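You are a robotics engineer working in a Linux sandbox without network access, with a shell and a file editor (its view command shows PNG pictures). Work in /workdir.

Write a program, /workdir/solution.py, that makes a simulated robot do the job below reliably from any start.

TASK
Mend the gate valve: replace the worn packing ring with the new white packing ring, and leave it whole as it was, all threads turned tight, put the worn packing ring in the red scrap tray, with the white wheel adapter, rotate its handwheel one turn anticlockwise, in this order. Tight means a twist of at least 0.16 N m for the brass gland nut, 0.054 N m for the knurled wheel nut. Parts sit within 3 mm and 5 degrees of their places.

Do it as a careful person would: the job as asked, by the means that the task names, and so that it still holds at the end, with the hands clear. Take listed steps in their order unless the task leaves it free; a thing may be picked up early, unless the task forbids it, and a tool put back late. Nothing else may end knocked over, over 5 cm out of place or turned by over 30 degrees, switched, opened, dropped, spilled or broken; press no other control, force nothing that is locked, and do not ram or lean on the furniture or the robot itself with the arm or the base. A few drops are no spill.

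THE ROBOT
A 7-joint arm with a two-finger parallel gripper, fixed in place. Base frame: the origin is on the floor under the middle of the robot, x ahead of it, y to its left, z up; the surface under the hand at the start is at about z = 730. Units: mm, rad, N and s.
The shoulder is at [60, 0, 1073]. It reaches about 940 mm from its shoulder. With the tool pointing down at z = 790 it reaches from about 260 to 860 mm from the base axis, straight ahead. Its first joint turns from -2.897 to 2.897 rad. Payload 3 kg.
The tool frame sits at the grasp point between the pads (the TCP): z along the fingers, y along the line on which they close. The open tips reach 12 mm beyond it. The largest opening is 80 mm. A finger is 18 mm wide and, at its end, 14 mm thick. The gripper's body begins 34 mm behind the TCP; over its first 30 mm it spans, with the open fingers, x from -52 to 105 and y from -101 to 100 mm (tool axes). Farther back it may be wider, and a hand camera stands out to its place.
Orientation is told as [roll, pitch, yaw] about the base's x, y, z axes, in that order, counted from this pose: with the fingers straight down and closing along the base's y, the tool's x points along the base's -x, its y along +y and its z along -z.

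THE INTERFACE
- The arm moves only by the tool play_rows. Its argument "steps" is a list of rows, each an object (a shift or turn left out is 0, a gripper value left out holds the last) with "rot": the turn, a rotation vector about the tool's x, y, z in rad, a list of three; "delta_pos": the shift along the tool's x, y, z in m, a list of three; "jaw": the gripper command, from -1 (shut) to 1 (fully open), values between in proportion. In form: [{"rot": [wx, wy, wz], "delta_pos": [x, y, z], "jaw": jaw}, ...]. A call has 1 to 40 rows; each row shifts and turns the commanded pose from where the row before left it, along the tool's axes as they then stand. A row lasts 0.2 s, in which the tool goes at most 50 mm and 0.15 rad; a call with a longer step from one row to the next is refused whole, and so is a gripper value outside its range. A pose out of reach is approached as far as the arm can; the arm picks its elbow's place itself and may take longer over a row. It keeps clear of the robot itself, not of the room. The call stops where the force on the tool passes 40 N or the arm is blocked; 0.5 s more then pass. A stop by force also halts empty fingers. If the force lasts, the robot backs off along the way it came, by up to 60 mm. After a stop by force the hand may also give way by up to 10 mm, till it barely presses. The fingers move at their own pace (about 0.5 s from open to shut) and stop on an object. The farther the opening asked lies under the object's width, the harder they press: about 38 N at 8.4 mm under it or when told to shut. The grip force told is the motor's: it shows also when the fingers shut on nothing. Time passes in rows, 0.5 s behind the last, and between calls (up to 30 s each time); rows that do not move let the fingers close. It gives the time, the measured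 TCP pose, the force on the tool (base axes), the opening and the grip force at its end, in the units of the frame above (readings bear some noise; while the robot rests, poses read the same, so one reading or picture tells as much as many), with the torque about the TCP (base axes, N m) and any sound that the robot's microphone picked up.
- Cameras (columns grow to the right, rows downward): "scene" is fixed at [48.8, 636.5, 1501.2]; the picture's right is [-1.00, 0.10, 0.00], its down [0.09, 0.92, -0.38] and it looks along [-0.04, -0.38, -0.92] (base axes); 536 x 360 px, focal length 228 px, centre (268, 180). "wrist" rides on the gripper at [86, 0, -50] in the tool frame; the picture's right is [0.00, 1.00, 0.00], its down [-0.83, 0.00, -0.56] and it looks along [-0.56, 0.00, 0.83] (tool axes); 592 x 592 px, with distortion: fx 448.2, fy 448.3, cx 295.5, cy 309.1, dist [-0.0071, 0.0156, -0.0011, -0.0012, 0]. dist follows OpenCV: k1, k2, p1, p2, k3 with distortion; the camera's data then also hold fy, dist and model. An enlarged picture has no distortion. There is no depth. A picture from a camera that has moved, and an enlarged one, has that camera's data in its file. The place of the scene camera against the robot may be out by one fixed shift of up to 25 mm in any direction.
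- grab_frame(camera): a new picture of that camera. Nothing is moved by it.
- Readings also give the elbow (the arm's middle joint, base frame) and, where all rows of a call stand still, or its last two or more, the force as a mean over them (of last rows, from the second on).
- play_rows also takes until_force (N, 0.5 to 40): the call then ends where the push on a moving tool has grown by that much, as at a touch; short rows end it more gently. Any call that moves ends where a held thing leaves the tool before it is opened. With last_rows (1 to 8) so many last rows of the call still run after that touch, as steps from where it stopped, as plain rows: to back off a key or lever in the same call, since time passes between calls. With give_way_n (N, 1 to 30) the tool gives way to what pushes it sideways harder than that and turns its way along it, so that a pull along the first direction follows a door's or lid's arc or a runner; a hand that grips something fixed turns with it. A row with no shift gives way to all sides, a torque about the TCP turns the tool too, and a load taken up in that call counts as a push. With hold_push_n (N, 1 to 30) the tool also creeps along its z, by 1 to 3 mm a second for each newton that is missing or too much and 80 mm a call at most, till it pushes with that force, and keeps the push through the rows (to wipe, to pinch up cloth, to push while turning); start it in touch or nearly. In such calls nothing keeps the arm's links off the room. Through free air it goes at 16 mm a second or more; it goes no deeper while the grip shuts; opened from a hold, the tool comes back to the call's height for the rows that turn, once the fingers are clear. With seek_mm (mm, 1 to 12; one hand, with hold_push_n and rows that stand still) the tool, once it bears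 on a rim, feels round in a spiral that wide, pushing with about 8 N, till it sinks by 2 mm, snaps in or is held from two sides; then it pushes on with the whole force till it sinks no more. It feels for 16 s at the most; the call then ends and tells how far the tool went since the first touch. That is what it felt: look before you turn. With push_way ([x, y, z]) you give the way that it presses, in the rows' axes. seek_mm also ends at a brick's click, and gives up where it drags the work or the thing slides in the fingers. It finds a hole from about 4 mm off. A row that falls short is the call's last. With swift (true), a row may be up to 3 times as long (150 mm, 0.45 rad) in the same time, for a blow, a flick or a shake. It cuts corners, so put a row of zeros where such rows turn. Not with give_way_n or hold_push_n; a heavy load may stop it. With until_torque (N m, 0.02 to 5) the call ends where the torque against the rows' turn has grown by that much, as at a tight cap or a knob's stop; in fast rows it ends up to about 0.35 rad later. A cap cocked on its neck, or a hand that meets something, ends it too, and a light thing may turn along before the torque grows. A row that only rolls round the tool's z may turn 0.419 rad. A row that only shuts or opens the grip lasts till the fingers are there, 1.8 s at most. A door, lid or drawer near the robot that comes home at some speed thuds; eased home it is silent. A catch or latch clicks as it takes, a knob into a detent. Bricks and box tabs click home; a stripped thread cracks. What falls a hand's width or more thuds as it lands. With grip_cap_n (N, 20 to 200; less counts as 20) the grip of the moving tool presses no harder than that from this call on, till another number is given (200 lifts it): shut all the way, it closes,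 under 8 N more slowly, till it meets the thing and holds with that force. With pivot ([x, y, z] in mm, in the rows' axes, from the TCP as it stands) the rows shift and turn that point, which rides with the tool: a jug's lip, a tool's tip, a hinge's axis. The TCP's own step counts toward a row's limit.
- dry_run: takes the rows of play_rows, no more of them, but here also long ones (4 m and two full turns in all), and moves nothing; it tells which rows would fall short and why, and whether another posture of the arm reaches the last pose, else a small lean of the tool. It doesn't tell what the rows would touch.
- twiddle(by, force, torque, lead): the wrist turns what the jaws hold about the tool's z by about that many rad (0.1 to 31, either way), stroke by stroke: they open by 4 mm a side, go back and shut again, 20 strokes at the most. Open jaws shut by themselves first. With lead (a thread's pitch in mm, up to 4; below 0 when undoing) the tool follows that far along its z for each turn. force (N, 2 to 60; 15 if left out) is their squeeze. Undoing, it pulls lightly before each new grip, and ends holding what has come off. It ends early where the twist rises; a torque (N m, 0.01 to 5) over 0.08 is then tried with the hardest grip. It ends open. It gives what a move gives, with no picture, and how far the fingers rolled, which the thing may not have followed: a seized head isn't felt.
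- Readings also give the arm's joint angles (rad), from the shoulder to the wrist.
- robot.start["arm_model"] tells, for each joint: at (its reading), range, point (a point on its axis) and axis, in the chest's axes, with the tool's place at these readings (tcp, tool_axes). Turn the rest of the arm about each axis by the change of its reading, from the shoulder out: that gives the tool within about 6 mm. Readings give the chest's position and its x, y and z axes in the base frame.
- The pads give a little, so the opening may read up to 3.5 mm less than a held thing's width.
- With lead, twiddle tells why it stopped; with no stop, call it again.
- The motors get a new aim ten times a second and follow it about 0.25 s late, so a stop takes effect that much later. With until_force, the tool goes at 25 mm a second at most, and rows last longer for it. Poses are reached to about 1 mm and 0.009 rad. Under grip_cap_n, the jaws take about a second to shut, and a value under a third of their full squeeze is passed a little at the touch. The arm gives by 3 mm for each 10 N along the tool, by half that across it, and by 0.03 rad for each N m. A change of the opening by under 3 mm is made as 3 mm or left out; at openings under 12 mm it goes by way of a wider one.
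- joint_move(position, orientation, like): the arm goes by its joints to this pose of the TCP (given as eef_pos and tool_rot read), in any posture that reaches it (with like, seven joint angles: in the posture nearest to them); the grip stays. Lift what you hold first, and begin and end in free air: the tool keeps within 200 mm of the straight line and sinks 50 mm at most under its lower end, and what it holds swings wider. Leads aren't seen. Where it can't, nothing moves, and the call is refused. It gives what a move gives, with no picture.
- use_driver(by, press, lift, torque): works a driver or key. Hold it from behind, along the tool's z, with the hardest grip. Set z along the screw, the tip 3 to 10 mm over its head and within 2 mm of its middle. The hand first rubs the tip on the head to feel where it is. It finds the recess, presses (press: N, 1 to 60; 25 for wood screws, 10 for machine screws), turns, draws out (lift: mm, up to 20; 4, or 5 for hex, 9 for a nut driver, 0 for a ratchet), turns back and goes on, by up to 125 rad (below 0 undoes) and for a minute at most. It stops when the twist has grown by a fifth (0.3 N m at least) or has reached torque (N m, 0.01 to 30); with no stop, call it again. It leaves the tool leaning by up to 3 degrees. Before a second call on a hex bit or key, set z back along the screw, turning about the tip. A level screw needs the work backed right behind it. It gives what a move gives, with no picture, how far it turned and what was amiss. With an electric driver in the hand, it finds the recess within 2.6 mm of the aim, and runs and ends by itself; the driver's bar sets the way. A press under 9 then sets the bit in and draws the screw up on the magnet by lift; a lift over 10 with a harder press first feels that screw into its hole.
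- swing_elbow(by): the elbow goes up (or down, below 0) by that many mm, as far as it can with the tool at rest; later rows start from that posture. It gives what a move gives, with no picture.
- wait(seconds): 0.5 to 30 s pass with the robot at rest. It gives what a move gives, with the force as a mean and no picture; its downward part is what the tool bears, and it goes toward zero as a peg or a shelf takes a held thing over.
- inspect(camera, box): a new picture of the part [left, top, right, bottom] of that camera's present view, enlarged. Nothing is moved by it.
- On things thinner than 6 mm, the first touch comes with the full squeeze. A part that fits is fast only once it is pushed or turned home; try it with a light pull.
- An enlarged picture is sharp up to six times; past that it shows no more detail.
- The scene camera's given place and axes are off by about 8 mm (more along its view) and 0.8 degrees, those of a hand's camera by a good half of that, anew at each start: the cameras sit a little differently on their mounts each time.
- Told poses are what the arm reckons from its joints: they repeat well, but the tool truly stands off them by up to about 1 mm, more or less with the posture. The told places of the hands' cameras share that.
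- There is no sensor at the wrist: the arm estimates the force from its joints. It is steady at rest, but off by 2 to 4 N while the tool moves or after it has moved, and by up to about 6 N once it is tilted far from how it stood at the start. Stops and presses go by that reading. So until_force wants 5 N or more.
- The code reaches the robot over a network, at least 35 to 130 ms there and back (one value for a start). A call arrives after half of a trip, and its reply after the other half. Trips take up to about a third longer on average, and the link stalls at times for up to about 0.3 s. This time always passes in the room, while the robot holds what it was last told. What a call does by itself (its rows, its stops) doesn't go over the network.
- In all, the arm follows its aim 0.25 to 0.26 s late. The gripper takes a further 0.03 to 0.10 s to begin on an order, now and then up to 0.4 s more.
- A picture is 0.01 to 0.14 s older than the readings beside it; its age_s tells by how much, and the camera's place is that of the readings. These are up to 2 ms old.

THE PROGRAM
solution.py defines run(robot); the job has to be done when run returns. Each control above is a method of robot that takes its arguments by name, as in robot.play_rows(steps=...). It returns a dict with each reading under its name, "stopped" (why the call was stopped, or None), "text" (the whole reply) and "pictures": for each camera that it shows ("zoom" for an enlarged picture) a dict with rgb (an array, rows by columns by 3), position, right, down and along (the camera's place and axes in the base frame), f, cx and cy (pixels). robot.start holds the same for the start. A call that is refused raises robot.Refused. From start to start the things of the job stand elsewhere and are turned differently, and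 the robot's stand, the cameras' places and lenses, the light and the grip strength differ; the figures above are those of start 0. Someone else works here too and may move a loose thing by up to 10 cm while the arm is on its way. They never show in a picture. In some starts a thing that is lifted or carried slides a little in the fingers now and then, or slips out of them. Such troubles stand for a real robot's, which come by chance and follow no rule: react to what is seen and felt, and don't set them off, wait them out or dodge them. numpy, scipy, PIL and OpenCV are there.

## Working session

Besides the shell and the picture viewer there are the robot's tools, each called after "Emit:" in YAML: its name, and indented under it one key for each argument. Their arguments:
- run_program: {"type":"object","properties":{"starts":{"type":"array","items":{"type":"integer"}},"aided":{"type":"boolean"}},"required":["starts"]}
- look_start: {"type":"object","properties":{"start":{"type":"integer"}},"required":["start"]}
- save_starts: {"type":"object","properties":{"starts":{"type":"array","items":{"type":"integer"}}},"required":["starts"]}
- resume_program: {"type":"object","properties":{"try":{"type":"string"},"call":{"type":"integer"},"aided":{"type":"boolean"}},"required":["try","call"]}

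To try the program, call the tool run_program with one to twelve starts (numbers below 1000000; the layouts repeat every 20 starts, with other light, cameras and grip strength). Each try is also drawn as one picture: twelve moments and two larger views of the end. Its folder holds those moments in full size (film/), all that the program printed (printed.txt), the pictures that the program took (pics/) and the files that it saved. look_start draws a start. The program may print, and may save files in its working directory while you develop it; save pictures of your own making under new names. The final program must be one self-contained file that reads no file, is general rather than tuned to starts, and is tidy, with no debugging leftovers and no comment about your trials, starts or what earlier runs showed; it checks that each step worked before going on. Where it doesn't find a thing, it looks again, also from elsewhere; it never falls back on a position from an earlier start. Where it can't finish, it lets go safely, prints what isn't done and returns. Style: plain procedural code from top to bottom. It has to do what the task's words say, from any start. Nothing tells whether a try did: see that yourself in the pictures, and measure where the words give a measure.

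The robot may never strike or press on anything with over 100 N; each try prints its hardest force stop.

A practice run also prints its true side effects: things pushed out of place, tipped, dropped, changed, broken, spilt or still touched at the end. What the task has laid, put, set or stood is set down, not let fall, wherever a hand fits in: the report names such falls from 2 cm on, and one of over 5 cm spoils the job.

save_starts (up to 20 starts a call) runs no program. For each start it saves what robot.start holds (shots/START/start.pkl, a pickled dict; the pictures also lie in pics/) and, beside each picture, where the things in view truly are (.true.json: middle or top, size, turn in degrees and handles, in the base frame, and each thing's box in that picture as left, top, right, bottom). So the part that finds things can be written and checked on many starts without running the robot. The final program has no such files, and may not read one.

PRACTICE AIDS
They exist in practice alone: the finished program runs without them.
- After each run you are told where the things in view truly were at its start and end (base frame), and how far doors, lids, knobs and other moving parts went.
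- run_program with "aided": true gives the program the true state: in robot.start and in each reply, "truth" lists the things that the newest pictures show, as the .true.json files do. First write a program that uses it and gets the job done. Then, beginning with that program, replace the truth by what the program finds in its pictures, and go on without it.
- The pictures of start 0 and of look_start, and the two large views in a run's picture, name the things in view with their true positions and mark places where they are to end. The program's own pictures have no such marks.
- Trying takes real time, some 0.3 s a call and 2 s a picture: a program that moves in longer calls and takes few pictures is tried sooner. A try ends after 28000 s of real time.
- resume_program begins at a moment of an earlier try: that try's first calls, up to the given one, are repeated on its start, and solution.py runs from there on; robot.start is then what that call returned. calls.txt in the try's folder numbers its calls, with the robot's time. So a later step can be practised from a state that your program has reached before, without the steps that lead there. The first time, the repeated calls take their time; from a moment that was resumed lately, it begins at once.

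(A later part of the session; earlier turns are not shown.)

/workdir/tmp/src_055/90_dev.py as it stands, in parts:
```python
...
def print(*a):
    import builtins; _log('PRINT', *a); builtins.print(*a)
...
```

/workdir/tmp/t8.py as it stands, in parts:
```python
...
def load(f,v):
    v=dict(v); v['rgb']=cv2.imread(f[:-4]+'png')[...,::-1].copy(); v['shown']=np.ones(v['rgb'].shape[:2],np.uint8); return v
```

```bash
cd /workdir && ls runs/055_start105 && ls runs/055_start105/film && ls runs/055_start105/pics | tail -40 && grep -c . runs/055_start105/calls.txt && grep -n twiddle runs/055_start105/calls.txt; cat tmp/sheet.py
```

```text
calls.txt
film
film.png
pics
printed.txt
solution.py
00_0s.png
01_36s.png
02_72s.png
03_105s.png
04_147s.png
05_207s.png
06_318s.png
07_439s.png
08_627s.png
09_733s.png
10_903s.png
11_1023s.png
578_zoom.json
578_zoom.png
580_zoom.json
580_zoom.png
598_zoom.json
598_zoom.png
612_zoom.json
612_zoom.png
627_zoom.json
627_zoom.png
644_zoom.json
644_zoom.png
646_zoom.json
646_zoom.png
648_zoom.json
648_zoom.png
650_zoom.json
650_zoom.png
667_zoom.json
667_zoom.png
673_zoom.json
673_zoom.png
685_zoom.json
685_zoom.png
687_zoom.json
687_zoom.png
690_zoom.json
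690_zoom.png
693_zoom.json
693_zoom.png
695_zoom.json
695_zoom.png
714_zoom.json
714_zoom.png
761_zoom.json
761_zoom.png
775_zoom.json
775_zoom.png
777_zoom.json
777_zoom.png
720
466:466 627.4 s twiddle
479:479 657.0 s twiddle
569:569 814.1 s twiddle
586:586 843.9 s twiddle
import sys,glob,os,re
from PIL import Image,ImageDraw
run,lo,hi,out=sys.argv[1],int(sys.argv[2]),int(sys.argv[3]),sys.argv[4]
S=int(sys.argv[5]) if len(sys.argv)>5 else 300
fs=[(int(os.path.basename(f).split('_')[0]),f) for f in glob.glob(f'/workdir/runs/{run}/pics/*.png')]
fs=sorted(x for x in fs if lo<=x[0]<=hi)
cols=max(1,1500//S); rows=(len(fs)+cols-1)//cols
im=Image.new('RGB',(cols*S,rows*S))
for i,(n,f) in enumerate(fs):
    t=Image.open(f).convert('RGB').resize((S,S),Image.LANCZOS); ImageDraw.Draw(t).text((4,4),str(n),fill=(0,255,0)); im.paste(t,(i%cols*S,i//cols*S))
im.save(out)
print(len(fs))
```

View /workdir/runs/055_start105/film.png

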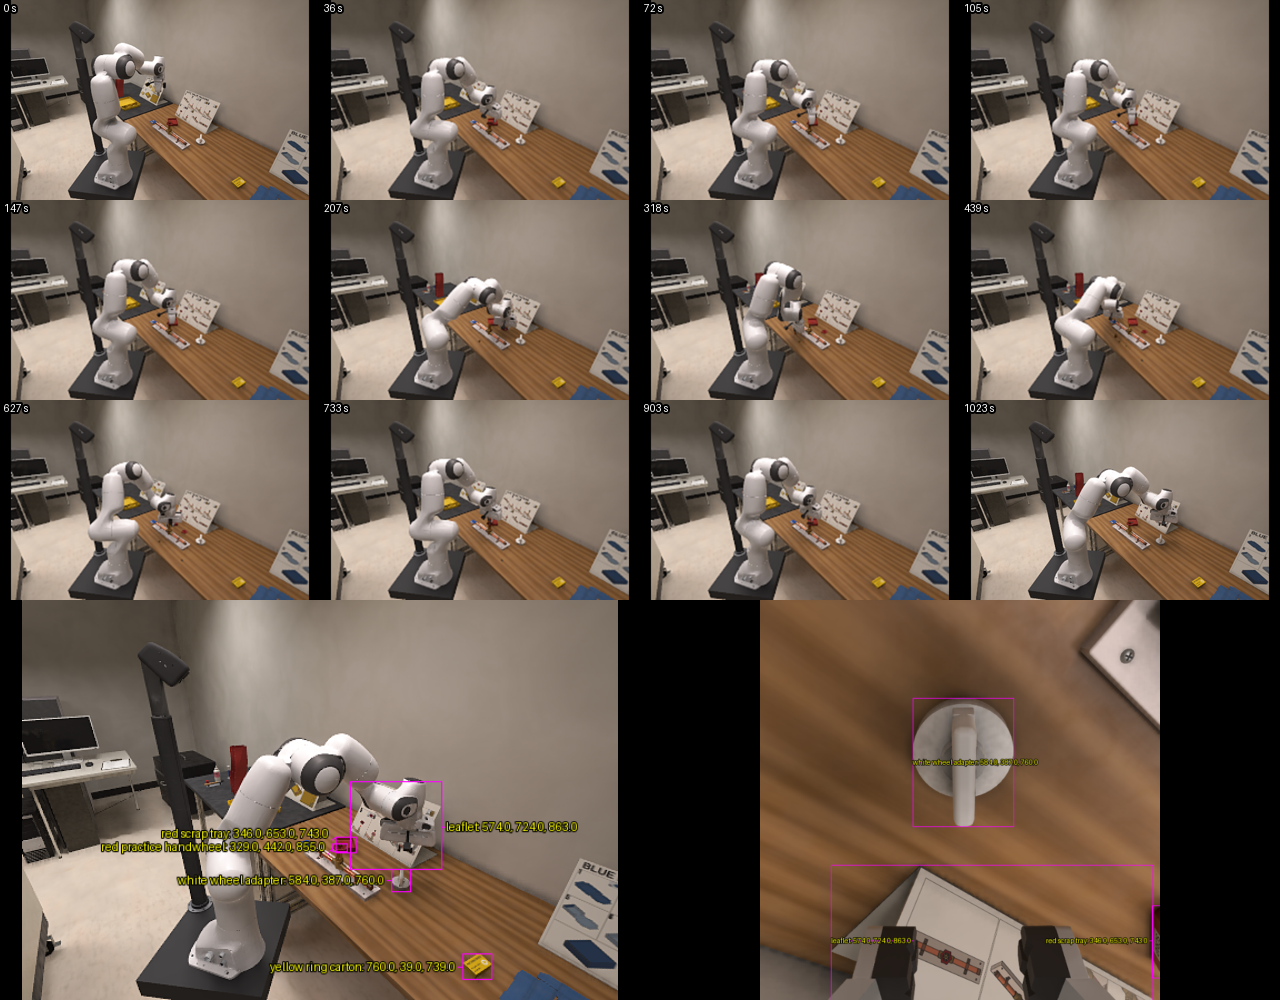

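```bash
cd /workdir && cat > tmp/verify.py <<'EOF'
import sys,glob,os,re,json
import numpy as np
from PIL import Image,ImageDraw
run,out=sys.argv[1],sys.argv[2]; starts=sys.argv[3:]
S=250
im=Image.new('RGB',(6*S,len(starts)*S))
for r,s in enumerate(starts):
    d=f'/workdir/runs/{run}_start{s}'
    calls=[l.split() for l in open(d+'/calls.txt')]
    shots=[int(c[0]) for c in calls if c[3] in('inspect','grab_frame')]
    fs=sorted((int(os.path.basename(f).split('_')[0]),f) for f in glob.glob(d+'/pics/*.png'))
    fs=[f for n,f in fs if n>0]
    tw=[int(c[0]) for c in calls if c[3]=='twiddle']
    if len(fs)!=len(shots): print(s,'mismatch',len(fs),len(shots))
    after=lambda n: next(i for i,k in enumerate(shots) if k>n)
    gaps=[i for i in range(len(tw)-1) if tw[i+1]-tw[i]>40]
    g=after(tw[gaps[0]]); n=after(tw[-1]); g0=after(tw[0])
    def red(f):
        a=np.asarray(Image.open(f).convert('RGB').resize((32,32))).astype(float)
        return ((a[...,0]>1.9*a[...,1])&(a[...,0]>1.6*a[...,2])&(a[...,1]<1.25*a[...,2])).mean()
    tr=[i for i in range(n+1,min(n+16,len(fs))) if red(fs[i])>0.6]
    t=tr[0] if tr else n
    def blue(f):
        a=np.asarray(Image.open(f).convert('RGB').resize((32,32))).astype(float)
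        return (a[...,2]>1.3*a[...,0]).mean()
    b=max(i for i in range(g0) if blue(fs[i])>0.15)
    print(s,tw,b,g0,g,n,tr)
    picks=[b+3,b+4,b+5,g,n,tr[-1] if tr else n]
    for c,i in enumerate(picks):
        p=Image.open(fs[i]).convert('RGB').resize((S,S),Image.LANCZOS); ImageDraw.Draw(p).text((4,4),f'{s}:{os.path.basename(fs[i])[:-9]}',fill=(0,255,0)); im.paste(p,(c*S,r*S))
im.save(out)
EOF
python3 tmp/verify.py 055 tmp/v1.png 104 105 106 107 108 109; python3 tmp/verify.py 055 tmp/v2.png 110 111 112 113 114 115
```

```text
104 [454, 471, 567, 584] 45 56 57 68 [74]
105 [466, 479, 569, 586] 45 56 57 67 [73]
106 [439, 452, 559, 575] 47 58 59 76 [82]
107 [461, 478, 573, 586] 48 60 61 72 [78]
108 [457, 474, 569] 48 59 60 69 [75]
109 [461, 478, 572] 53 64 65 74 [80]
110 [479, 496, 594, 611] 45 57 58 68 [74]
111 [460, 477, 571] 49 60 61 70 [76]
112 [480, 497, 600, 616] 45 62 63 74 [80]
113 [452, 469, 563, 579] 45 56 57 67 [73]
114 [470, 487, 589, 602] 49 67 68 79 [85]
115 [463, 476, 574, 590] 52 63 64 74 [80]
```

View /workdir/tmp/v1.png

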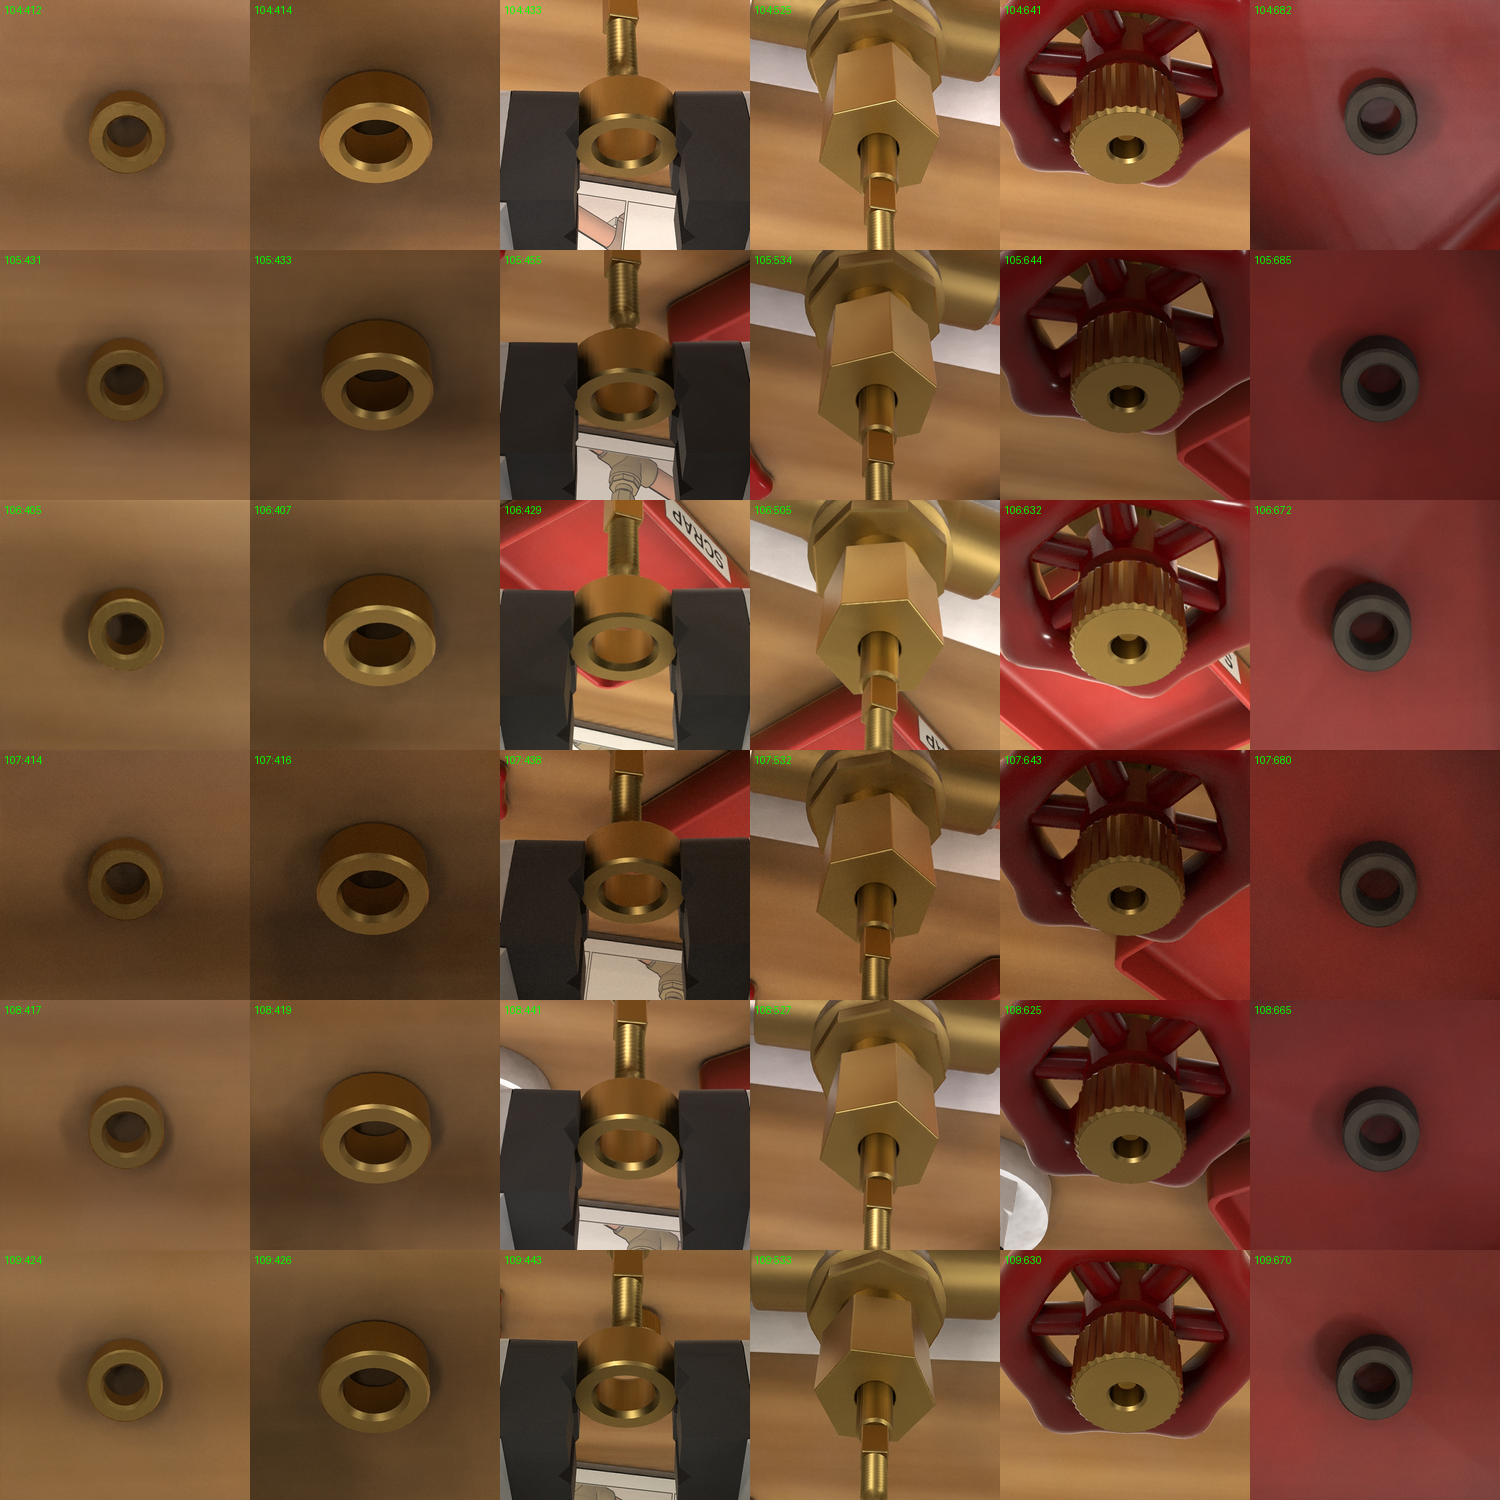

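View /workdir/tmp/v2.png

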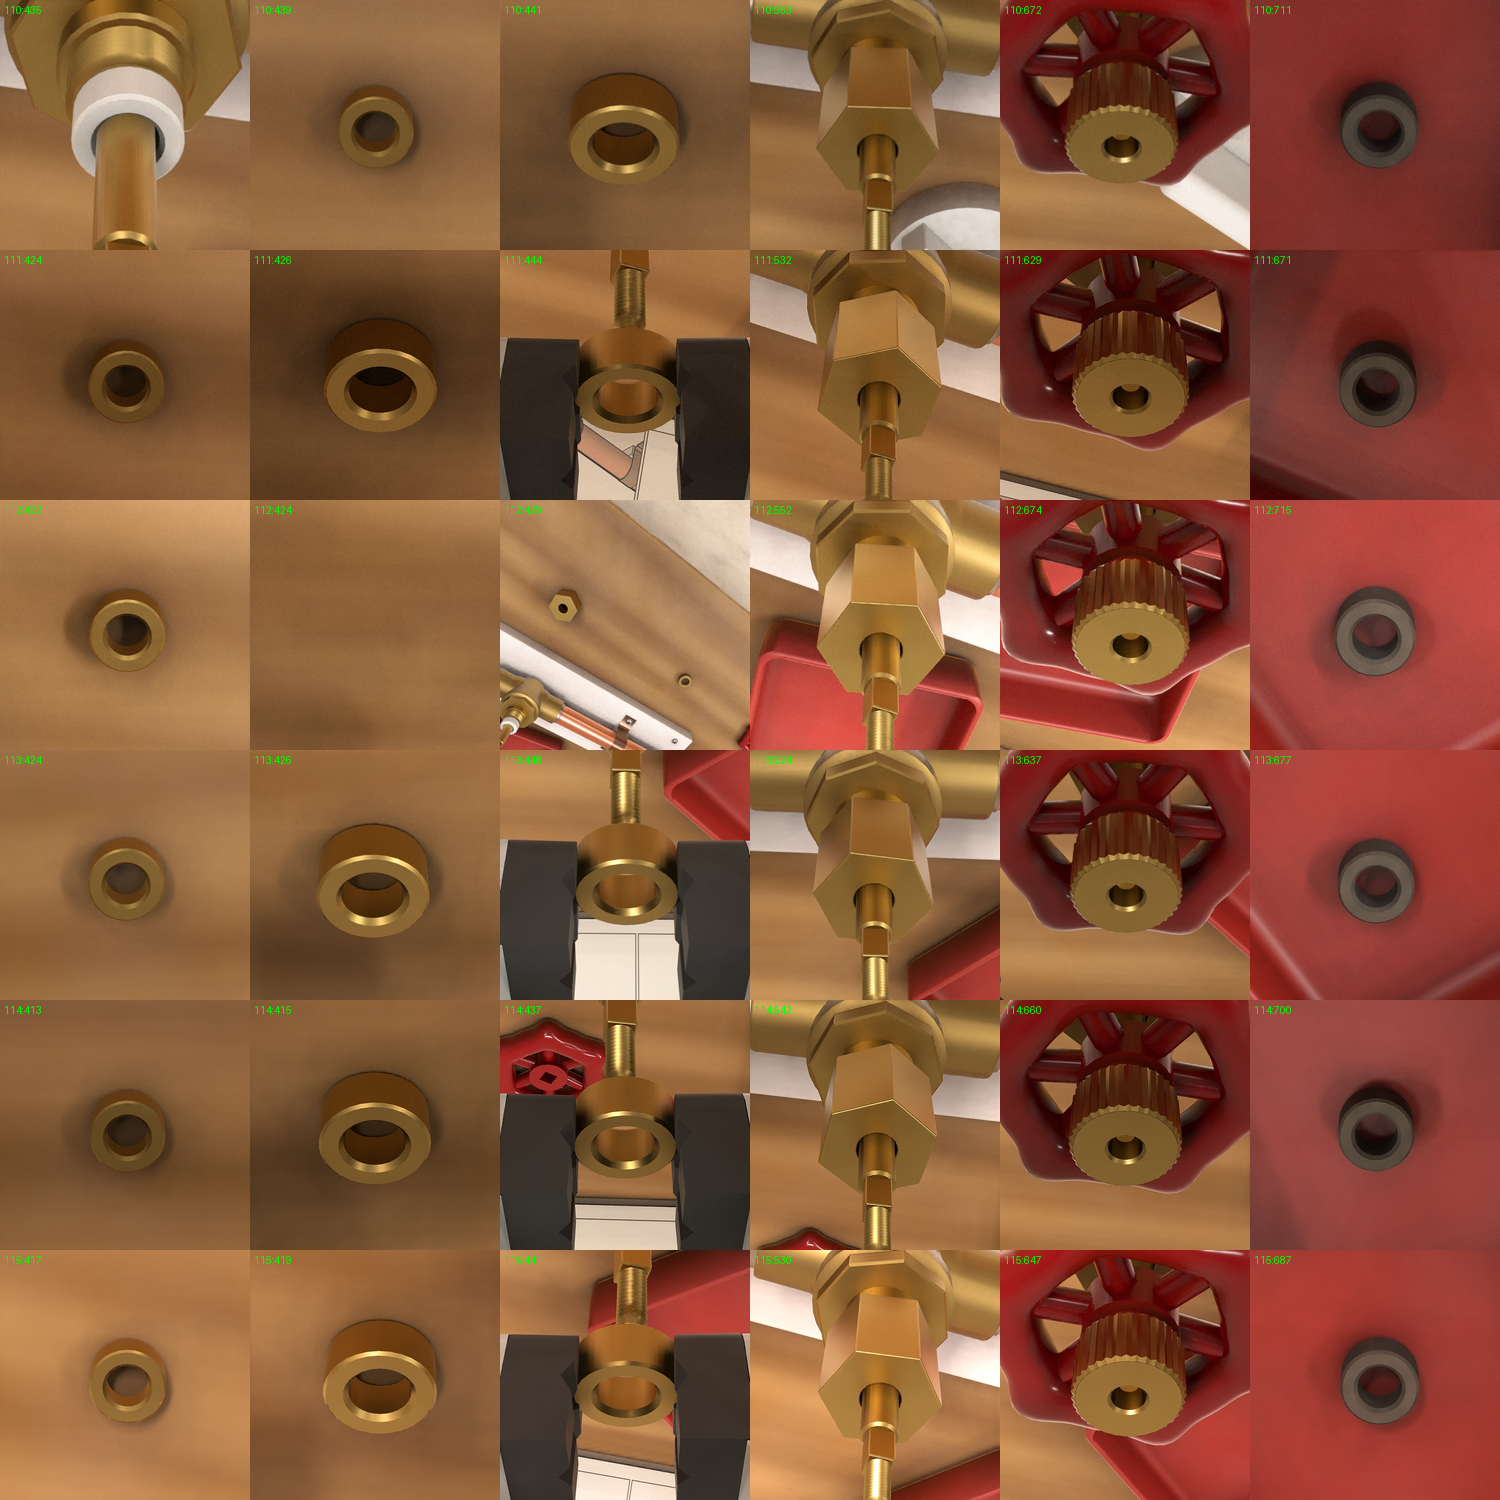

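```bash
cd /workdir && cat > tmp/verify2.py <<'EOF'
import sys,glob,os,re,json
import numpy as np
from PIL import Image,ImageDraw
run,out=sys.argv[1],sys.argv[2]; starts=sys.argv[3:]
S=230
im=Image.new('RGB',(6*S,((len(starts)+5)//6)*S))
for r,s in enumerate(starts):
    d=f'/workdir/runs/{run}_start{s}'
    calls=[l.split() for l in open(d+'/calls.txt')]
    shots=[int(c[0]) for c in calls if c[3] in('inspect','grab_frame')]
    fs=[f for n,f in sorted((int(os.path.basename(f).split('_')[0]),f) for f in glob.glob(d+'/pics/*.png')) if n>0]
    tw=[int(c[0]) for c in calls if c[3]=='twiddle']
    g0=next(i for i,k in enumerate(shots) if k>tw[0])
    ref=json.load(open(fs[g0][:-4]+'.json'))
    def same(f):
        j=json.load(open(f[:-4]+'.json'))
        return np.linalg.norm(np.subtract(j['position'],ref['position']))<6 and j['f']>1.15*ref['f']
    c=[i for i in range(g0) if same(fs[i])]
    print(s,c)
    p=Image.open(fs[c[-1]]).convert('RGB').resize((S,S),Image.LANCZOS); ImageDraw.Draw(p).text((4,4),f'{s}:{os.path.basename(fs[c[-1]])[:-9]}',fill=(0,255,0)); im.paste(p,(r%6*S,r//6*S))
im.save(out)
EOF
python3 tmp/verify2.py 055 tmp/v3.png $(seq 104 115)
```

```text
104 [35, 40, 47, 51]
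105 [35, 40, 47, 51]
106 [37, 42, 49, 53]
107 [38, 43, 50, 55]
108 [38, 43, 50, 54]
109 [43, 48, 55, 59]
110 [35, 40, 48, 52]
111 [39, 44, 51, 55]
112 [35, 40, 47, 57]
113 [35, 40, 47, 51]
114 [39, 44, 51, 55]
115 [41, 47, 54, 58]
```

View /workdir/tmp/v3.png

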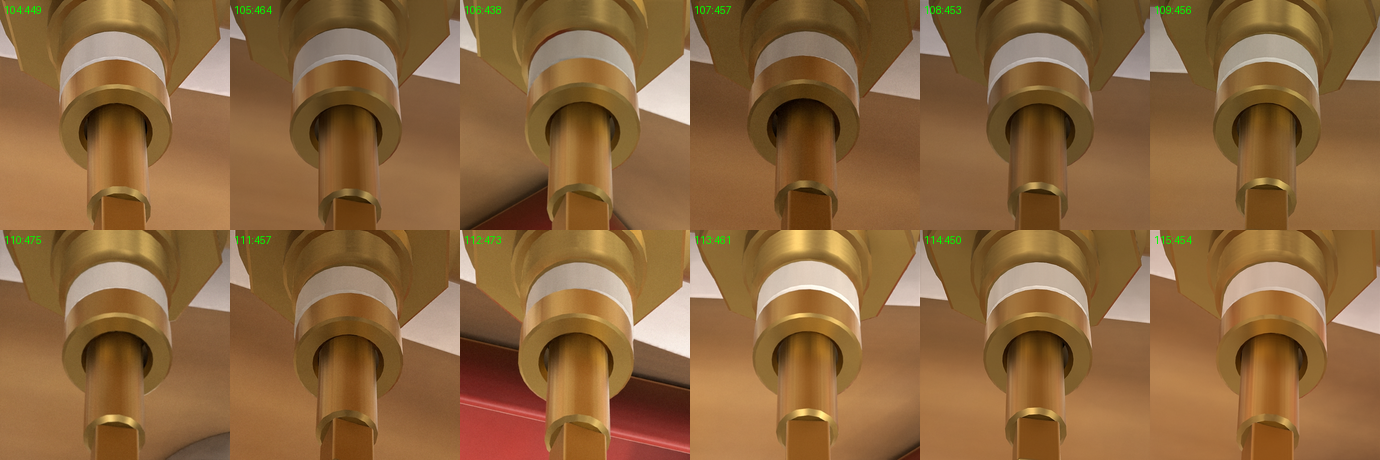

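Emit:
run_program:
  starts: [116,117,118,119,120,121,122,123,124,125,126,127]

```text
start 116: the program ran to its end; ended at 1046 s after 742 calls; force stops 0; side effects: none; picture: runs/056_start116/film.png
truly, at the start (base frame, mm): brass gland nut middle [258.0, 513.0, 824.0], turned -45.0 degrees; red practice handwheel middle [258.0, 513.0, 855.0], turned -45.0 degrees; knurled wheel nut middle [258.0, 513.0, 866.0], turned -45.0 degrees; red scrap tray top [208.0, 806.0, 734.0], turned 68.0 degrees; white wheel adapter middle [329.0, 587.0, 760.0], turned -75.0 degrees
truly, at the end (base frame, mm): brass gland nut middle [258.0, 513.0, 824.0], turned 144.0 degrees; red practice handwheel middle [258.0, 513.0, 855.0], turned -45.0 degrees; worn packing ring middle [216.0, 783.0, 738.0], turned 70.0 degrees; red scrap tray top [209.0, 805.0, 734.0], turned 69.0 degrees; white wheel adapter middle [329.0, 587.0, 760.0], turned -75.0 degrees; leaflet middle [581.0, 691.0, 863.0], turned -48.0 degrees; red scrap tray middle [209.0, 805.0, 743.0], turned 69.0 degrees
truly, parts that move: brass valve stem turns from 0 (shut) to 1440 (open) degrees: -0 at the start, -0 to 360.8 on the way, 360.8 at the end
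The job is done.

start 117: the program ran to its end; ended at 1096 s after 748 calls; force stops 3, the hardest at 40 N; side effects: none; picture: runs/056_start117/film.png
truly, at the start (base frame, mm): white packing ring middle [152.0, 576.0, 748.0], turned -45.0 degrees; brass gland nut middle [329.0, 371.0, 824.0], turned -45.0 degrees; red practice handwheel middle [329.0, 371.0, 855.0], turned -45.0 degrees; knurled wheel nut middle [329.0, 371.0, 866.0], turned -45.0 degrees; red scrap tray top [376.0, 513.0, 734.0], turned -147.0 degrees; white wheel adapter middle [752.0, 231.0, 760.0], turned -163.0 degrees; red scrap tray middle [376.0, 513.0, 743.0], turned -147.0 degrees
truly, at the end (base frame, mm): brass gland nut middle [329.0, 371.0, 824.0], turned 11.0 degrees; red practice handwheel middle [329.0, 371.0, 855.0], turned -44.0 degrees; knurled wheel nut middle [329.0, 371.0, 866.0], turned 0.0 degrees; worn packing ring middle [391.0, 523.0, 738.0], turned -101.0 degrees; red scrap tray top [376.0, 513.0, 734.0], turned -147.0 degrees; white wheel adapter middle [753.0, 231.0, 760.0], turned -164.0 degrees; yellow ring carton middle [760.0, -32.0, 739.0], turned 35.0 degrees; blue kit box inner wall middle [846.0, -90.0, 731.0], turned to 0.0 degrees (shut 90.0, open 0.0); blue kit box wall top middle [862.0, -105.0, 731.0], turned to 0.0 degrees (shut 90.0, open 0.0); leaflet middle [596.0, 591.0, 863.0], turned -46.0 degrees; blue kit box front wall middle [878.0, -122.0, 731.0], turned to -0.0 degrees (shut 90.0, open 0.0)
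truly, parts that move: brass valve stem turns from 0 (shut) to 1440 (open) degrees: -0 at the start, -0 to 360.9 on the way, 360.9 at the end; blue kit box inner wall turns from 90 (shut) to 0 (open) degrees: 0 at the start, 0 to 0 on the way, 0 at the end; blue kit box left front ear turns from 90 (shut) to 0 (open) degrees: 0 at the start, 0 to 0 on the way, 0 at the end; blue kit box wall top turns from 90 (shut) to 0 (open) degrees: 0 at the start, 0 to 0 on the way, 0 at the end; blue kit box front wall turns from 90 (shut) to 0 (open) degrees: -0 at the start, -0 to -0 on the way, -0 at the end; blue kit box right front ear turns from 90 (shut) to 0 (open) degrees: 0 at the start, 0 to 0 on the way, 0 at the end; blue kit box left side turns from 90 (shut) to 0 (open) degrees: 0 at the start, 0 to 0 on the way, 0 at the end
The job is done.

start 118: the program ran to its end; ended at 1071 s after 759 calls; force stops 2, the hardest at 40 N; side effects: none; picture: runs/056_start118/film.png
truly, at the start (base frame, mm): white packing ring middle [46.0, 682.0, 748.0], turned -45.0 degrees; brass gland nut middle [223.0, 477.0, 824.0], turned -45.0 degrees; red practice handwheel middle [223.0, 477.0, 855.0], turned -45.0 degrees; knurled wheel nut middle [223.0, 477.0, 866.0], turned -45.0 degrees; red scrap tray top [262.0, 613.0, 734.0], turned 20.0 degrees; white wheel adapter middle [387.0, 505.0, 760.0], turned 88.0 degrees; brass valve stem middle [223.0, 477.0, 839.0], turned to -0.0 degrees (shut 0.0, open 1440.0); red scrap tray middle [262.0, 613.0, 743.0], turned 20.0 degrees; leaflet middle [466.0, 710.0, 863.0], turned -50.0 degrees
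truly, at the end (base frame, mm): red practice handwheel middle [223.0, 477.0, 855.0], turned -45.0 degrees; knurled wheel nut middle [223.0, 477.0, 866.0], turned -15.0 degrees; worn packing ring middle [261.0, 612.0, 738.0], turned 168.0 degrees; red scrap tray top [262.0, 613.0, 734.0], turned 20.0 degrees; white wheel adapter middle [387.0, 505.0, 760.0], turned 88.0 degrees; leaflet middle [466.0, 710.0, 863.0], turned -50.0 degrees; red scrap tray middle [262.0, 613.0, 743.0], turned 20.0 degrees
truly, parts that move: brass valve stem turns from 0 (shut) to 1440 (open) degrees: -0 at the start, -0 to 360.1 on the way, 360.1 at the end
The job is done.

start 119: the program ran to its end; ended at 1000 s after 716 calls; force stops 2, the hardest at 40 N; side effects: none; picture: runs/056_start119/film.png
truly, at the start (base frame, mm): white packing ring middle [187.0, 612.0, 748.0], turned -45.0 degrees; brass gland nut middle [364.0, 407.0, 824.0], turned -45.0 degrees; red practice handwheel middle [364.0, 407.0, 855.0], turned -45.0 degrees; knurled wheel nut middle [364.0, 407.0, 866.0], turned -45.0 degrees; red scrap tray top [423.0, 552.0, 734.0], turned -62.0 degrees; white wheel adapter middle [513.0, 419.0, 760.0], turned 135.0 degrees
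truly, at the end (base frame, mm): brass gland nut middle [364.0, 407.0, 824.0], turned 151.0 degrees; red practice handwheel middle [364.0, 407.0, 855.0], turned -46.0 degrees; knurled wheel nut middle [364.0, 407.0, 866.0], turned -165.0 degrees; red scrap tray top [423.0, 552.0, 734.0], turned -62.0 degrees; white wheel adapter middle [514.0, 419.0, 760.0], turned 135.0 degrees; red scrap tray middle [423.0, 552.0, 743.0], turned -62.0 degrees; leaflet middle [553.0, 751.0, 863.0], turned -47.0 degrees
truly, parts that move: brass valve stem turns from 0 (shut) to 1440 (open) degrees: -0 at the start, -0 to 359.5 on the way, 359.5 at the end
Trouble with 'take the worn packing ring off': the worn packing ring slipped out of the fingers.
The job is done.

start 120: the program ran to its end; ended at 1046 s after 717 calls; force stops 1, the hardest at 40 N; side effects: none; picture: runs/056_start120/film.png
truly, at the start (base frame, mm): white packing ring middle [187.0, 612.0, 748.0], turned -45.0 degrees; brass gland nut middle [364.0, 407.0, 824.0], turned -45.0 degrees; red practice handwheel middle [364.0, 407.0, 855.0], turned -45.0 degrees; knurled wheel nut middle [364.0, 407.0, 866.0], turned -45.0 degrees; red scrap tray top [324.0, 624.0, 734.0], turned 4.0 degrees; white wheel adapter middle [579.0, 438.0, 760.0], turned 123.0 degrees
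truly, at the end (base frame, mm): brass gland nut middle [364.0, 407.0, 824.0], turned 169.0 degrees; red practice handwheel middle [364.0, 407.0, 855.0], turned -45.0 degrees; knurled wheel nut middle [364.0, 407.0, 866.0], turned -157.0 degrees; red scrap tray top [324.0, 624.0, 734.0], turned 4.0 degrees; white wheel adapter middle [580.0, 437.0, 760.0], turned 124.0 degrees; leaflet middle [580.0, 699.0, 863.0], turned -52.0 degrees; red scrap tray middle [324.0, 624.0, 743.0], turned 4.0 degrees
truly, parts that move: brass valve stem turns from 0 (shut) to 1440 (open) degrees: -0 at the start, -0 to 359.6 on the way, 359.6 at the end; blue kit box inner wall turns from 90 (shut) to 0 (open) degrees: 0 at the start, 0 to 0 on the way, 0 at the end
The job is done.

start 121: the program ran to its end; ended at 1091 s after 742 calls; force stops 3, the hardest at 40 N; side effects: none; picture: runs/056_start121/film.png
truly, at the start (base frame, mm): white packing ring middle [465.0, 350.0, 748.0], turned -90.0 degrees; brass gland nut middle [445.0, 80.0, 824.0], turned -90.0 degrees; red practice handwheel middle [445.0, 80.0, 855.0], turned -90.0 degrees; knurled wheel nut middle [445.0, 80.0, 866.0], turned -90.0 degrees; red scrap tray top [576.0, 210.0, 734.0], turned 145.0 degrees; white wheel adapter middle [545.0, 11.0, 760.0], turned 108.0 degrees; red scrap tray middle [576.0, 210.0, 743.0], turned 145.0 degrees
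truly, at the end (base frame, mm): brass gland nut middle [445.0, 80.0, 824.0], turned -74.0 degrees; red practice handwheel middle [445.0, 80.0, 855.0], turned -89.0 degrees; knurled wheel nut middle [445.0, 80.0, 866.0], turned -43.0 degrees; red scrap tray top [576.0, 210.0, 734.0], turned 145.0 degrees; white wheel adapter middle [544.0, 11.0, 760.0], turned 109.0 degrees; red scrap tray middle [576.0, 210.0, 743.0], turned 145.0 degrees; leaflet middle [787.0, 172.0, 863.0], turned -98.0 degrees
truly, parts that move: brass valve stem turns from 0 (shut) to 1440 (open) degrees: -0 at the start, -0 to 360.2 on the way, 360.2 at the end; blue kit box inner wall turns from 90 (shut) to 0 (open) degrees: 0 at the start, 0 to 0 on the way, 0 at the end; blue kit box wall top turns from 90 (shut) to 0 (open) degrees: 0 at the start, 0 to 0 on the way, 0 at the end
Trouble with 'put the worn packing ring in the scrap tray': the worn packing ring slipped out of the fingers.
The job is done.

start 122: the program ran to its end; ended at 1233 s after 830 calls; force stops 0; side effects: none; picture: runs/056_start122/film.png
truly, at the start (base frame, mm): white packing ring middle [187.0, 753.0, 748.0], turned -45.0 degrees; brass gland nut middle [364.0, 548.0, 824.0], turned -45.0 degrees; red practice handwheel middle [364.0, 548.0, 855.0], turned -45.0 degrees; knurled wheel nut middle [364.0, 548.0, 866.0], turned -45.0 degrees; red scrap tray top [155.0, 586.0, 734.0], turned 147.0 degrees; white wheel adapter middle [597.0, 516.0, 760.0], turned 27.0 degrees; red scrap tray middle [155.0, 586.0, 743.0], turned 147.0 degrees
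truly, at the end (base frame, mm): red practice handwheel middle [364.0, 548.0, 855.0], turned -45.0 degrees; red scrap tray top [155.0, 586.0, 734.0], turned 147.0 degrees; white wheel adapter middle [596.0, 516.0, 760.0], turned 27.0 degrees; leaflet middle [554.0, 843.0, 863.0], turned -56.0 degrees; yellow ring carton middle [795.0, 145.0, 739.0], turned 35.0 degrees
truly, parts that move: brass valve stem turns from 0 (shut) to 1440 (open) degrees: -0 at the start, -0 to 361.1 on the way, 361.1 at the end; blue kit box inner wall turns from 90 (shut) to 0 (open) degrees: 0 at the start, 0 to 0 on the way, 0 at the end; blue kit box wall top turns from 90 (shut) to 0 (open) degrees: 0 at the start, 0 to 0 on the way, 0 at the end; blue kit box right front ear turns from 90 (shut) to 0 (open) degrees: 0 at the start, 0 to 0 on the way, 0 at the end; blue kit box front wall turns from 90 (shut) to 0 (open) degrees: -0 at the start, -0 to -0 on the way, -0 at the end
Trouble with 'take the handwheel off': the handwheel slipped out of the fingers.
Trouble with 'take the gland ring off': the gland ring slipped out of the fingers.
Trouble with 'turn the handwheel': the wheel adapter slipped out of the fingers.
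The job is done.

start 123: the program ran to its end; ended at 1083 s after 772 calls; force stops 0; side effects: none; picture: runs/056_start123/film.png
truly, at the start (base frame, mm): white packing ring middle [465.0, 250.0, 748.0], turned -90.0 degrees; brass gland nut middle [445.0, -20.0, 824.0], turned -90.0 degrees; red practice handwheel middle [445.0, -20.0, 855.0], turned -90.0 degrees; knurled wheel nut middle [445.0, -20.0, 866.0], turned -90.0 degrees; red scrap tray top [617.0, 47.0, 734.0], turned 130.0 degrees; white wheel adapter middle [583.0, -197.0, 760.0], turned -97.0 degrees
truly, at the end (base frame, mm): brass gland nut middle [445.0, -20.0, 824.0], turned 129.0 degrees; red practice handwheel middle [445.0, -20.0, 855.0], turned -91.0 degrees; knurled wheel nut middle [445.0, -20.0, 866.0], turned 138.0 degrees; worn packing ring middle [617.0, 48.0, 738.0], turned 161.0 degrees; red scrap tray top [617.0, 47.0, 734.0], turned 130.0 degrees; white wheel adapter middle [583.0, -196.0, 760.0], turned -97.0 degrees; leaflet middle [816.0, -53.0, 863.0], turned -90.0 degrees; red scrap tray middle [617.0, 47.0, 743.0], turned 130.0 degrees
truly, parts that move: brass valve stem turns from 0 (shut) to 1440 (open) degrees: -0 at the start, -0 to 359.7 on the way, 359.7 at the end; blue kit box inner wall turns from 90 (shut) to 0 (open) degrees: 0 at the start, 0 to 0 on the way, 0 at the end
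Trouble with 'put the handwheel on': the handwheel slipped out of the fingers.
Trouble with 'put the handwheel on': the arm fell short of its aim (out of reach).
Trouble with 'put the handwheel on': the arm fell short of its aim (out of reach).
Trouble with 'put the handwheel on': the arm fell short of its aim (out of reach).
Trouble with 'put the handwheel on': the arm fell short of its aim (out of reach).
Trouble with 'put the handwheel on': the arm fell short of its aim (out of reach).
The job is done.

start 124: the program ran to its end; ended at 573 s after 357 calls; force stops 0; side effects: none; picture: runs/056_start124/film.png
truly, at the start (base frame, mm): red practice handwheel middle [400.0, 513.0, 855.0], turned -45.0 degrees; red scrap tray top [262.0, 830.0, 734.0], turned 122.0 degrees; white wheel adapter middle [599.0, 523.0, 760.0], turned 27.0 degrees
truly, at the end (base frame, mm): white packing ring middle [223.0, 718.0, 748.0], turned -45.0 degrees; brass gland nut middle [400.0, 513.0, 824.0], turned -45.0 degrees; red scrap tray top [262.0, 830.0, 734.0], turned 122.0 degrees; white wheel adapter middle [599.0, 523.0, 760.0], turned 27.0 degrees; red scrap tray middle [262.0, 830.0, 743.0], turned 122.0 degrees
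truly, parts that move: brass valve stem turns from 0 (shut) to 1440 (open) degrees: -0 at the start, -0 to -0 on the way, -0 at the end; blue kit box inner wall turns from 90 (shut) to 0 (open) degrees: 0 at the start, 0 to 0 on the way, 0 at the end; blue kit box wall top turns from 90 (shut) to 0 (open) degrees: 0 at the start, 0 to 0 on the way, 0 at the end; blue kit box front wall turns from 90 (shut) to 0 (open) degrees: -0 at the start, -0 to -0 on the way, -0 at the end; blue kit box left front ear turns from 90 (shut) to 0 (open) degrees: 0 at the start, 0 to 0 on the way, 0 at the end; blue kit box right front ear turns from 90 (shut) to 0 (open) degrees: 0 at the start, 0 to 0 on the way, 0 at the end
Trouble with 'take the handwheel off': the handwheel slipped out of the fingers.
Trouble with 'take the handwheel off': the handwheel is nowhere to be seen.
Trouble with 'take the handwheel off': the handwheel is nowhere to be seen.
Trouble with 'take the handwheel off': the arm fell short of its aim (out of reach).
Not done: take the handwheel off; take the gland nut off; take the gland ring off; take the worn packing ring off; put the new packing ring on; put the gland ring on; put the gland nut on; put the handwheel on; put the wheel nut on; put the worn packing ring in the scrap tray; turn the handwheel; put the wheel adapter back.

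start 125: the program ran to its end; ended at 1131 s after 774 calls; force stops 2, the hardest at 40 N; side effects: none; picture: runs/056_start125/film.png
truly, at the start (base frame, mm): white packing ring middle [152.0, 647.0, 748.0], turned -45.0 degrees; brass gland nut middle [329.0, 442.0, 824.0], turned -45.0 degrees; red practice handwheel middle [329.0, 442.0, 855.0], turned -45.0 degrees; knurled wheel nut middle [329.0, 442.0, 866.0], turned -45.0 degrees; red scrap tray top [346.0, 653.0, 734.0], turned 100.0 degrees; white wheel adapter middle [584.0, 386.0, 760.0], turned -98.0 degrees
truly, at the end (base frame, mm): brass gland nut middle [329.0, 442.0, 824.0], turned -9.0 degrees; red practice handwheel middle [329.0, 442.0, 855.0], turned -46.0 degrees; red scrap tray top [346.0, 653.0, 734.0], turned 100.0 degrees; white wheel adapter middle [584.0, 387.0, 760.0], turned -98.0 degrees; leaflet middle [574.0, 724.0, 863.0], turned -48.0 degrees; red scrap tray middle [346.0, 653.0, 743.0], turned 100.0 degrees; yellow ring carton middle [760.0, 39.0, 739.0], turned 35.0 degrees
truly, parts that move: brass valve stem turns from 0 (shut) to 1440 (open) degrees: -0 at the start, -0 to 358.4 on the way, 358.4 at the end
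The job is done.

start 126: the program ran to its end; ended at 958 s after 698 calls; force stops 0; side effects: none; picture: runs/056_start126/film.png
truly, at the start (base frame, mm): brass gland nut middle [293.0, 548.0, 824.0], turned -45.0 degrees; red practice handwheel middle [293.0, 548.0, 855.0], turned -45.0 degrees; knurled wheel nut middle [293.0, 548.0, 866.0], turned -45.0 degrees; red scrap tray top [359.0, 687.0, 734.0], turned -78.0 degrees; white wheel adapter middle [456.0, 588.0, 760.0], turned 121.0 degrees; brass valve stem middle [293.0, 548.0, 839.0], turned to -0.0 degrees (shut 0.0, open 1440.0); red scrap tray middle [359.0, 687.0, 743.0], turned -78.0 degrees
truly, at the end (base frame, mm): red practice handwheel middle [293.0, 548.0, 855.0], turned -45.0 degrees; worn packing ring middle [359.0, 687.0, 738.0], turned -45.0 degrees; red scrap tray top [359.0, 687.0, 734.0], turned -78.0 degrees; white wheel adapter middle [456.0, 588.0, 760.0], turned 122.0 degrees; red scrap tray middle [359.0, 687.0, 743.0], turned -78.0 degrees; leaflet middle [596.0, 777.0, 863.0], turned -46.0 degrees
truly, parts that move: brass valve stem turns from 0 (shut) to 1440 (open) degrees: -0 at the start, -0 to 360.3 on the way, 360.3 at the end
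The job is done.

start 127: the program ran to its end; ended at 1269 s after 919 calls; force stops 2, the hardest at 40 N; side effects: none; picture: runs/056_start127/film.png
truly, at the start (base frame, mm): red practice handwheel middle [364.0, 477.0, 855.0], turned -45.0 degrees; white wheel adapter middle [578.0, 357.0, 760.0], turned 130.0 degrees
truly, at the end (base frame, mm): red practice handwheel middle [364.0, 477.0, 855.0], turned 134.0 degrees; white wheel adapter middle [579.0, 357.0, 760.0], turned 129.0 degrees; red scrap tray middle [409.0, 659.0, 743.0], turned -81.0 degrees; yellow ring carton middle [795.0, 75.0, 739.0], turned 35.0 degrees; leaflet middle [599.0, 750.0, 863.0], turned -47.0 degrees
truly, parts that move: brass valve stem turns from 0 (shut) to 1440 (open) degrees: -0 at the start, -0 to 359.4 on the way, 359.4 at the end; blue kit box inner wall turns from 90 (shut) to 0 (open) degrees: 0 at the start, 0 to 0 on the way, 0 at the end; blue kit box wall top turns from 90 (shut) to 0 (open) degrees: 0 at the start, 0 to 0 on the way, 0 at the end; blue kit box right front ear turns from 90 (shut) to 0 (open) degrees: 0 at the start, 0 to 0 on the way, 0 at the end; blue kit box front wall turns from 90 (shut) to 0 (open) degrees: -0 at the start, -0 to -0 on the way, -0 at the end; blue kit box left front ear turns from 90 (shut) to 0 (open) degrees: 0 at the start, 0 to 0 on the way, 0 at the end; blue kit box right side turns from 90 (shut) to 0 (open) degrees: 0 at the start, 0 to 0 on the way, 0 at the end; blue kit box left side turns from 90 (shut) to 0 (open) degrees: 0 at the start, 0 to 0 on the way, 0 at the end
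Trouble with 'take the handwheel off': the handwheel slipped out of the fingers.
Trouble with 'take the handwheel off': the handwheel slipped out of the fingers.
Trouble with 'put the wheel nut on': the wheel nut slipped out of the fingers.
The job is done.
```

```bash
cd /workdir && sed -n 120,175p runs/056_start124/calls.txt | tr '\n' ';'; ls runs/056_start124/pics/*.png | wc -l; ls runs/056_start124/pics/*.png | xargs -n1 basename | tr '\n' ' '; python3 tmp/sheet.py 056_start124 110 230 tmp/s.png 250
```

```text
120 144.8 s play_rows;121 144.9 s inspect;122 146.6 s play_rows;123 150.7 s play_rows;124 150.8 s grab_frame;125 152.8 s play_rows;126 153.6 s play_rows;127 154.4 s play_rows;128 155.2 s play_rows;129 155.9 s play_rows;130 156.0 s inspect;131 157.3 s play_rows;132 158.1 s play_rows;133 158.8 s play_rows;134 159.6 s play_rows;135 160.4 s play_rows;136 162.2 s play_rows;137 165.7 s play_rows;138 167.1 s wait;139 168.1 s play_rows;140 169.4 s play_rows;141 171.2 s play_rows;142 172.4 s play_rows;143 172.5 s inspect;144 174.0 s play_rows;145 175.2 s play_rows;146 176.2 s play_rows;147 177.0 s play_rows;148 177.8 s play_rows;149 178.5 s play_rows;150 179.3 s play_rows;151 180.7 s play_rows;152 181.5 s play_rows;153 182.2 s play_rows;154 183.0 s play_rows;155 183.8 s play_rows;156 185.3 s play_rows;157 187.3 s play_rows;158 187.3 s inspect;159 189.2 s play_rows;160 190.6 s play_rows;161 192.0 s wait;162 193.0 s play_rows;163 194.2 s play_rows;164 195.3 s play_rows;165 195.4 s inspect;166 195.6 s inspect;167 197.0 s inspect;168 198.9 s inspect;169 204.1 s play_rows;170 204.3 s inspect;171 204.4 s inspect;172 205.6 s inspect;173 207.2 s inspect;174 212.5 s play_rows;175 212.6 s inspect;160
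000_scene.png 000_wrist.png 002_wrist.png 004_wrist.png 005_zoom.png 008_zoom.png 010_zoom.png 013_zoom.png 015_zoom.png 018_zoom.png 020_zoom.png 023_zoom.png 025_zoom.png 028_zoom.png 030_zoom.png 033_zoom.png 035_zoom.png 037_wrist.png 040_wrist.png 041_zoom.png 042_zoom.png 043_zoom.png 045_zoom.png 047_wrist.png 050_wrist.png 051_zoom.png 052_zoom.png 054_zoom.png 144_zoom.png 148_wrist.png 154_zoom.png 169_zoom.png 186_zoom.png 193_zoom.png 194_zoom.png 195_zoom.png 196_zoom.png 199_zoom.png 200_zoom.png 201_zoom.png 202_zoom.png 205_zoom.png 206_zoom.png 207_zoom.png 208_zoom.png 210_zoom.png 212_zoom.png 215_zoom.png 216_zoom.png 217_zoom.png 218_zoom.png 220_zoom.png 223_zoom.png 224_zoom.png 226_zoom.png 228_zoom.png 231_zoom.png 233_zoom.png 235_zoom.png 236_zoom.png 237_zoom.png 238_zoom.png 241_zoom.png 242_zoom.png 244_zoom.png 246_zoom.png 247_zoom.png 250_zoom.png 251_zoom.png 252_zoom.png 255_zoom.png 257_zoom.png 258_zoom.png 259_zoom.png 262_zoom.png 264_zoom.png 266_zoom.png 269_zoom.png 271_zoom.png 273_zoom.png 275_zoom.png 278_zoom.png 279_zoom.png 280_zoom.png 281_zoom.png 283_zoom.png 284_zoom.png 285_zoom.png 286_zoom.png 288_zoom.png 289_zoom.png 290_zoom.png 292_zoom.png 294_zoom.png 296_zoom.png 298_zoom.png 299_zoom.png 300_zoom.png 301_zoom.png 304_zoom.png 306_zoom.png 307_zoom.png 309_zoom.png 311_zoom.png 312_zoom.png 315_zoom.png 317_zoom.png 319_zoom.png 320_zoom.png 321_zoom.png 322_zoom.png 324_zoom.png 325_zoom.png 326_zoom.png 329_zoom.png 331_zoom.png 332_zoom.png 334_zoom.png 335_zoom.png 336_zoom.png 338_zoom.png 340_zoom.png 341_zoom.png 342_zoom.png 345_zoom.png 346_zoom.png 348_zoom.png 350_zoom.png 351_zoom.png 352_zoom.png 355_zoom.png 357_zoom.png 359_zoom.png 361_zoom.png 363_zoom.png 364_zoom.png 365_zoom.png 366_zoom.png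 369_zoom.png 370_zoom.png 371_zoom.png 372_zoom.png 374_zoom.png 375_zoom.png 376_zoom.png 377_zoom.png 379_zoom.png 381_zoom.png 383_zoom.png 384_zoom.png 385_zoom.png 386_zoom.png 389_zoom.png 391_zoom.png 392_zoom.png 393_zoom.png 395_zoom.png 398_zoom.png 399_zoom.png 402_zoom.png 28
```

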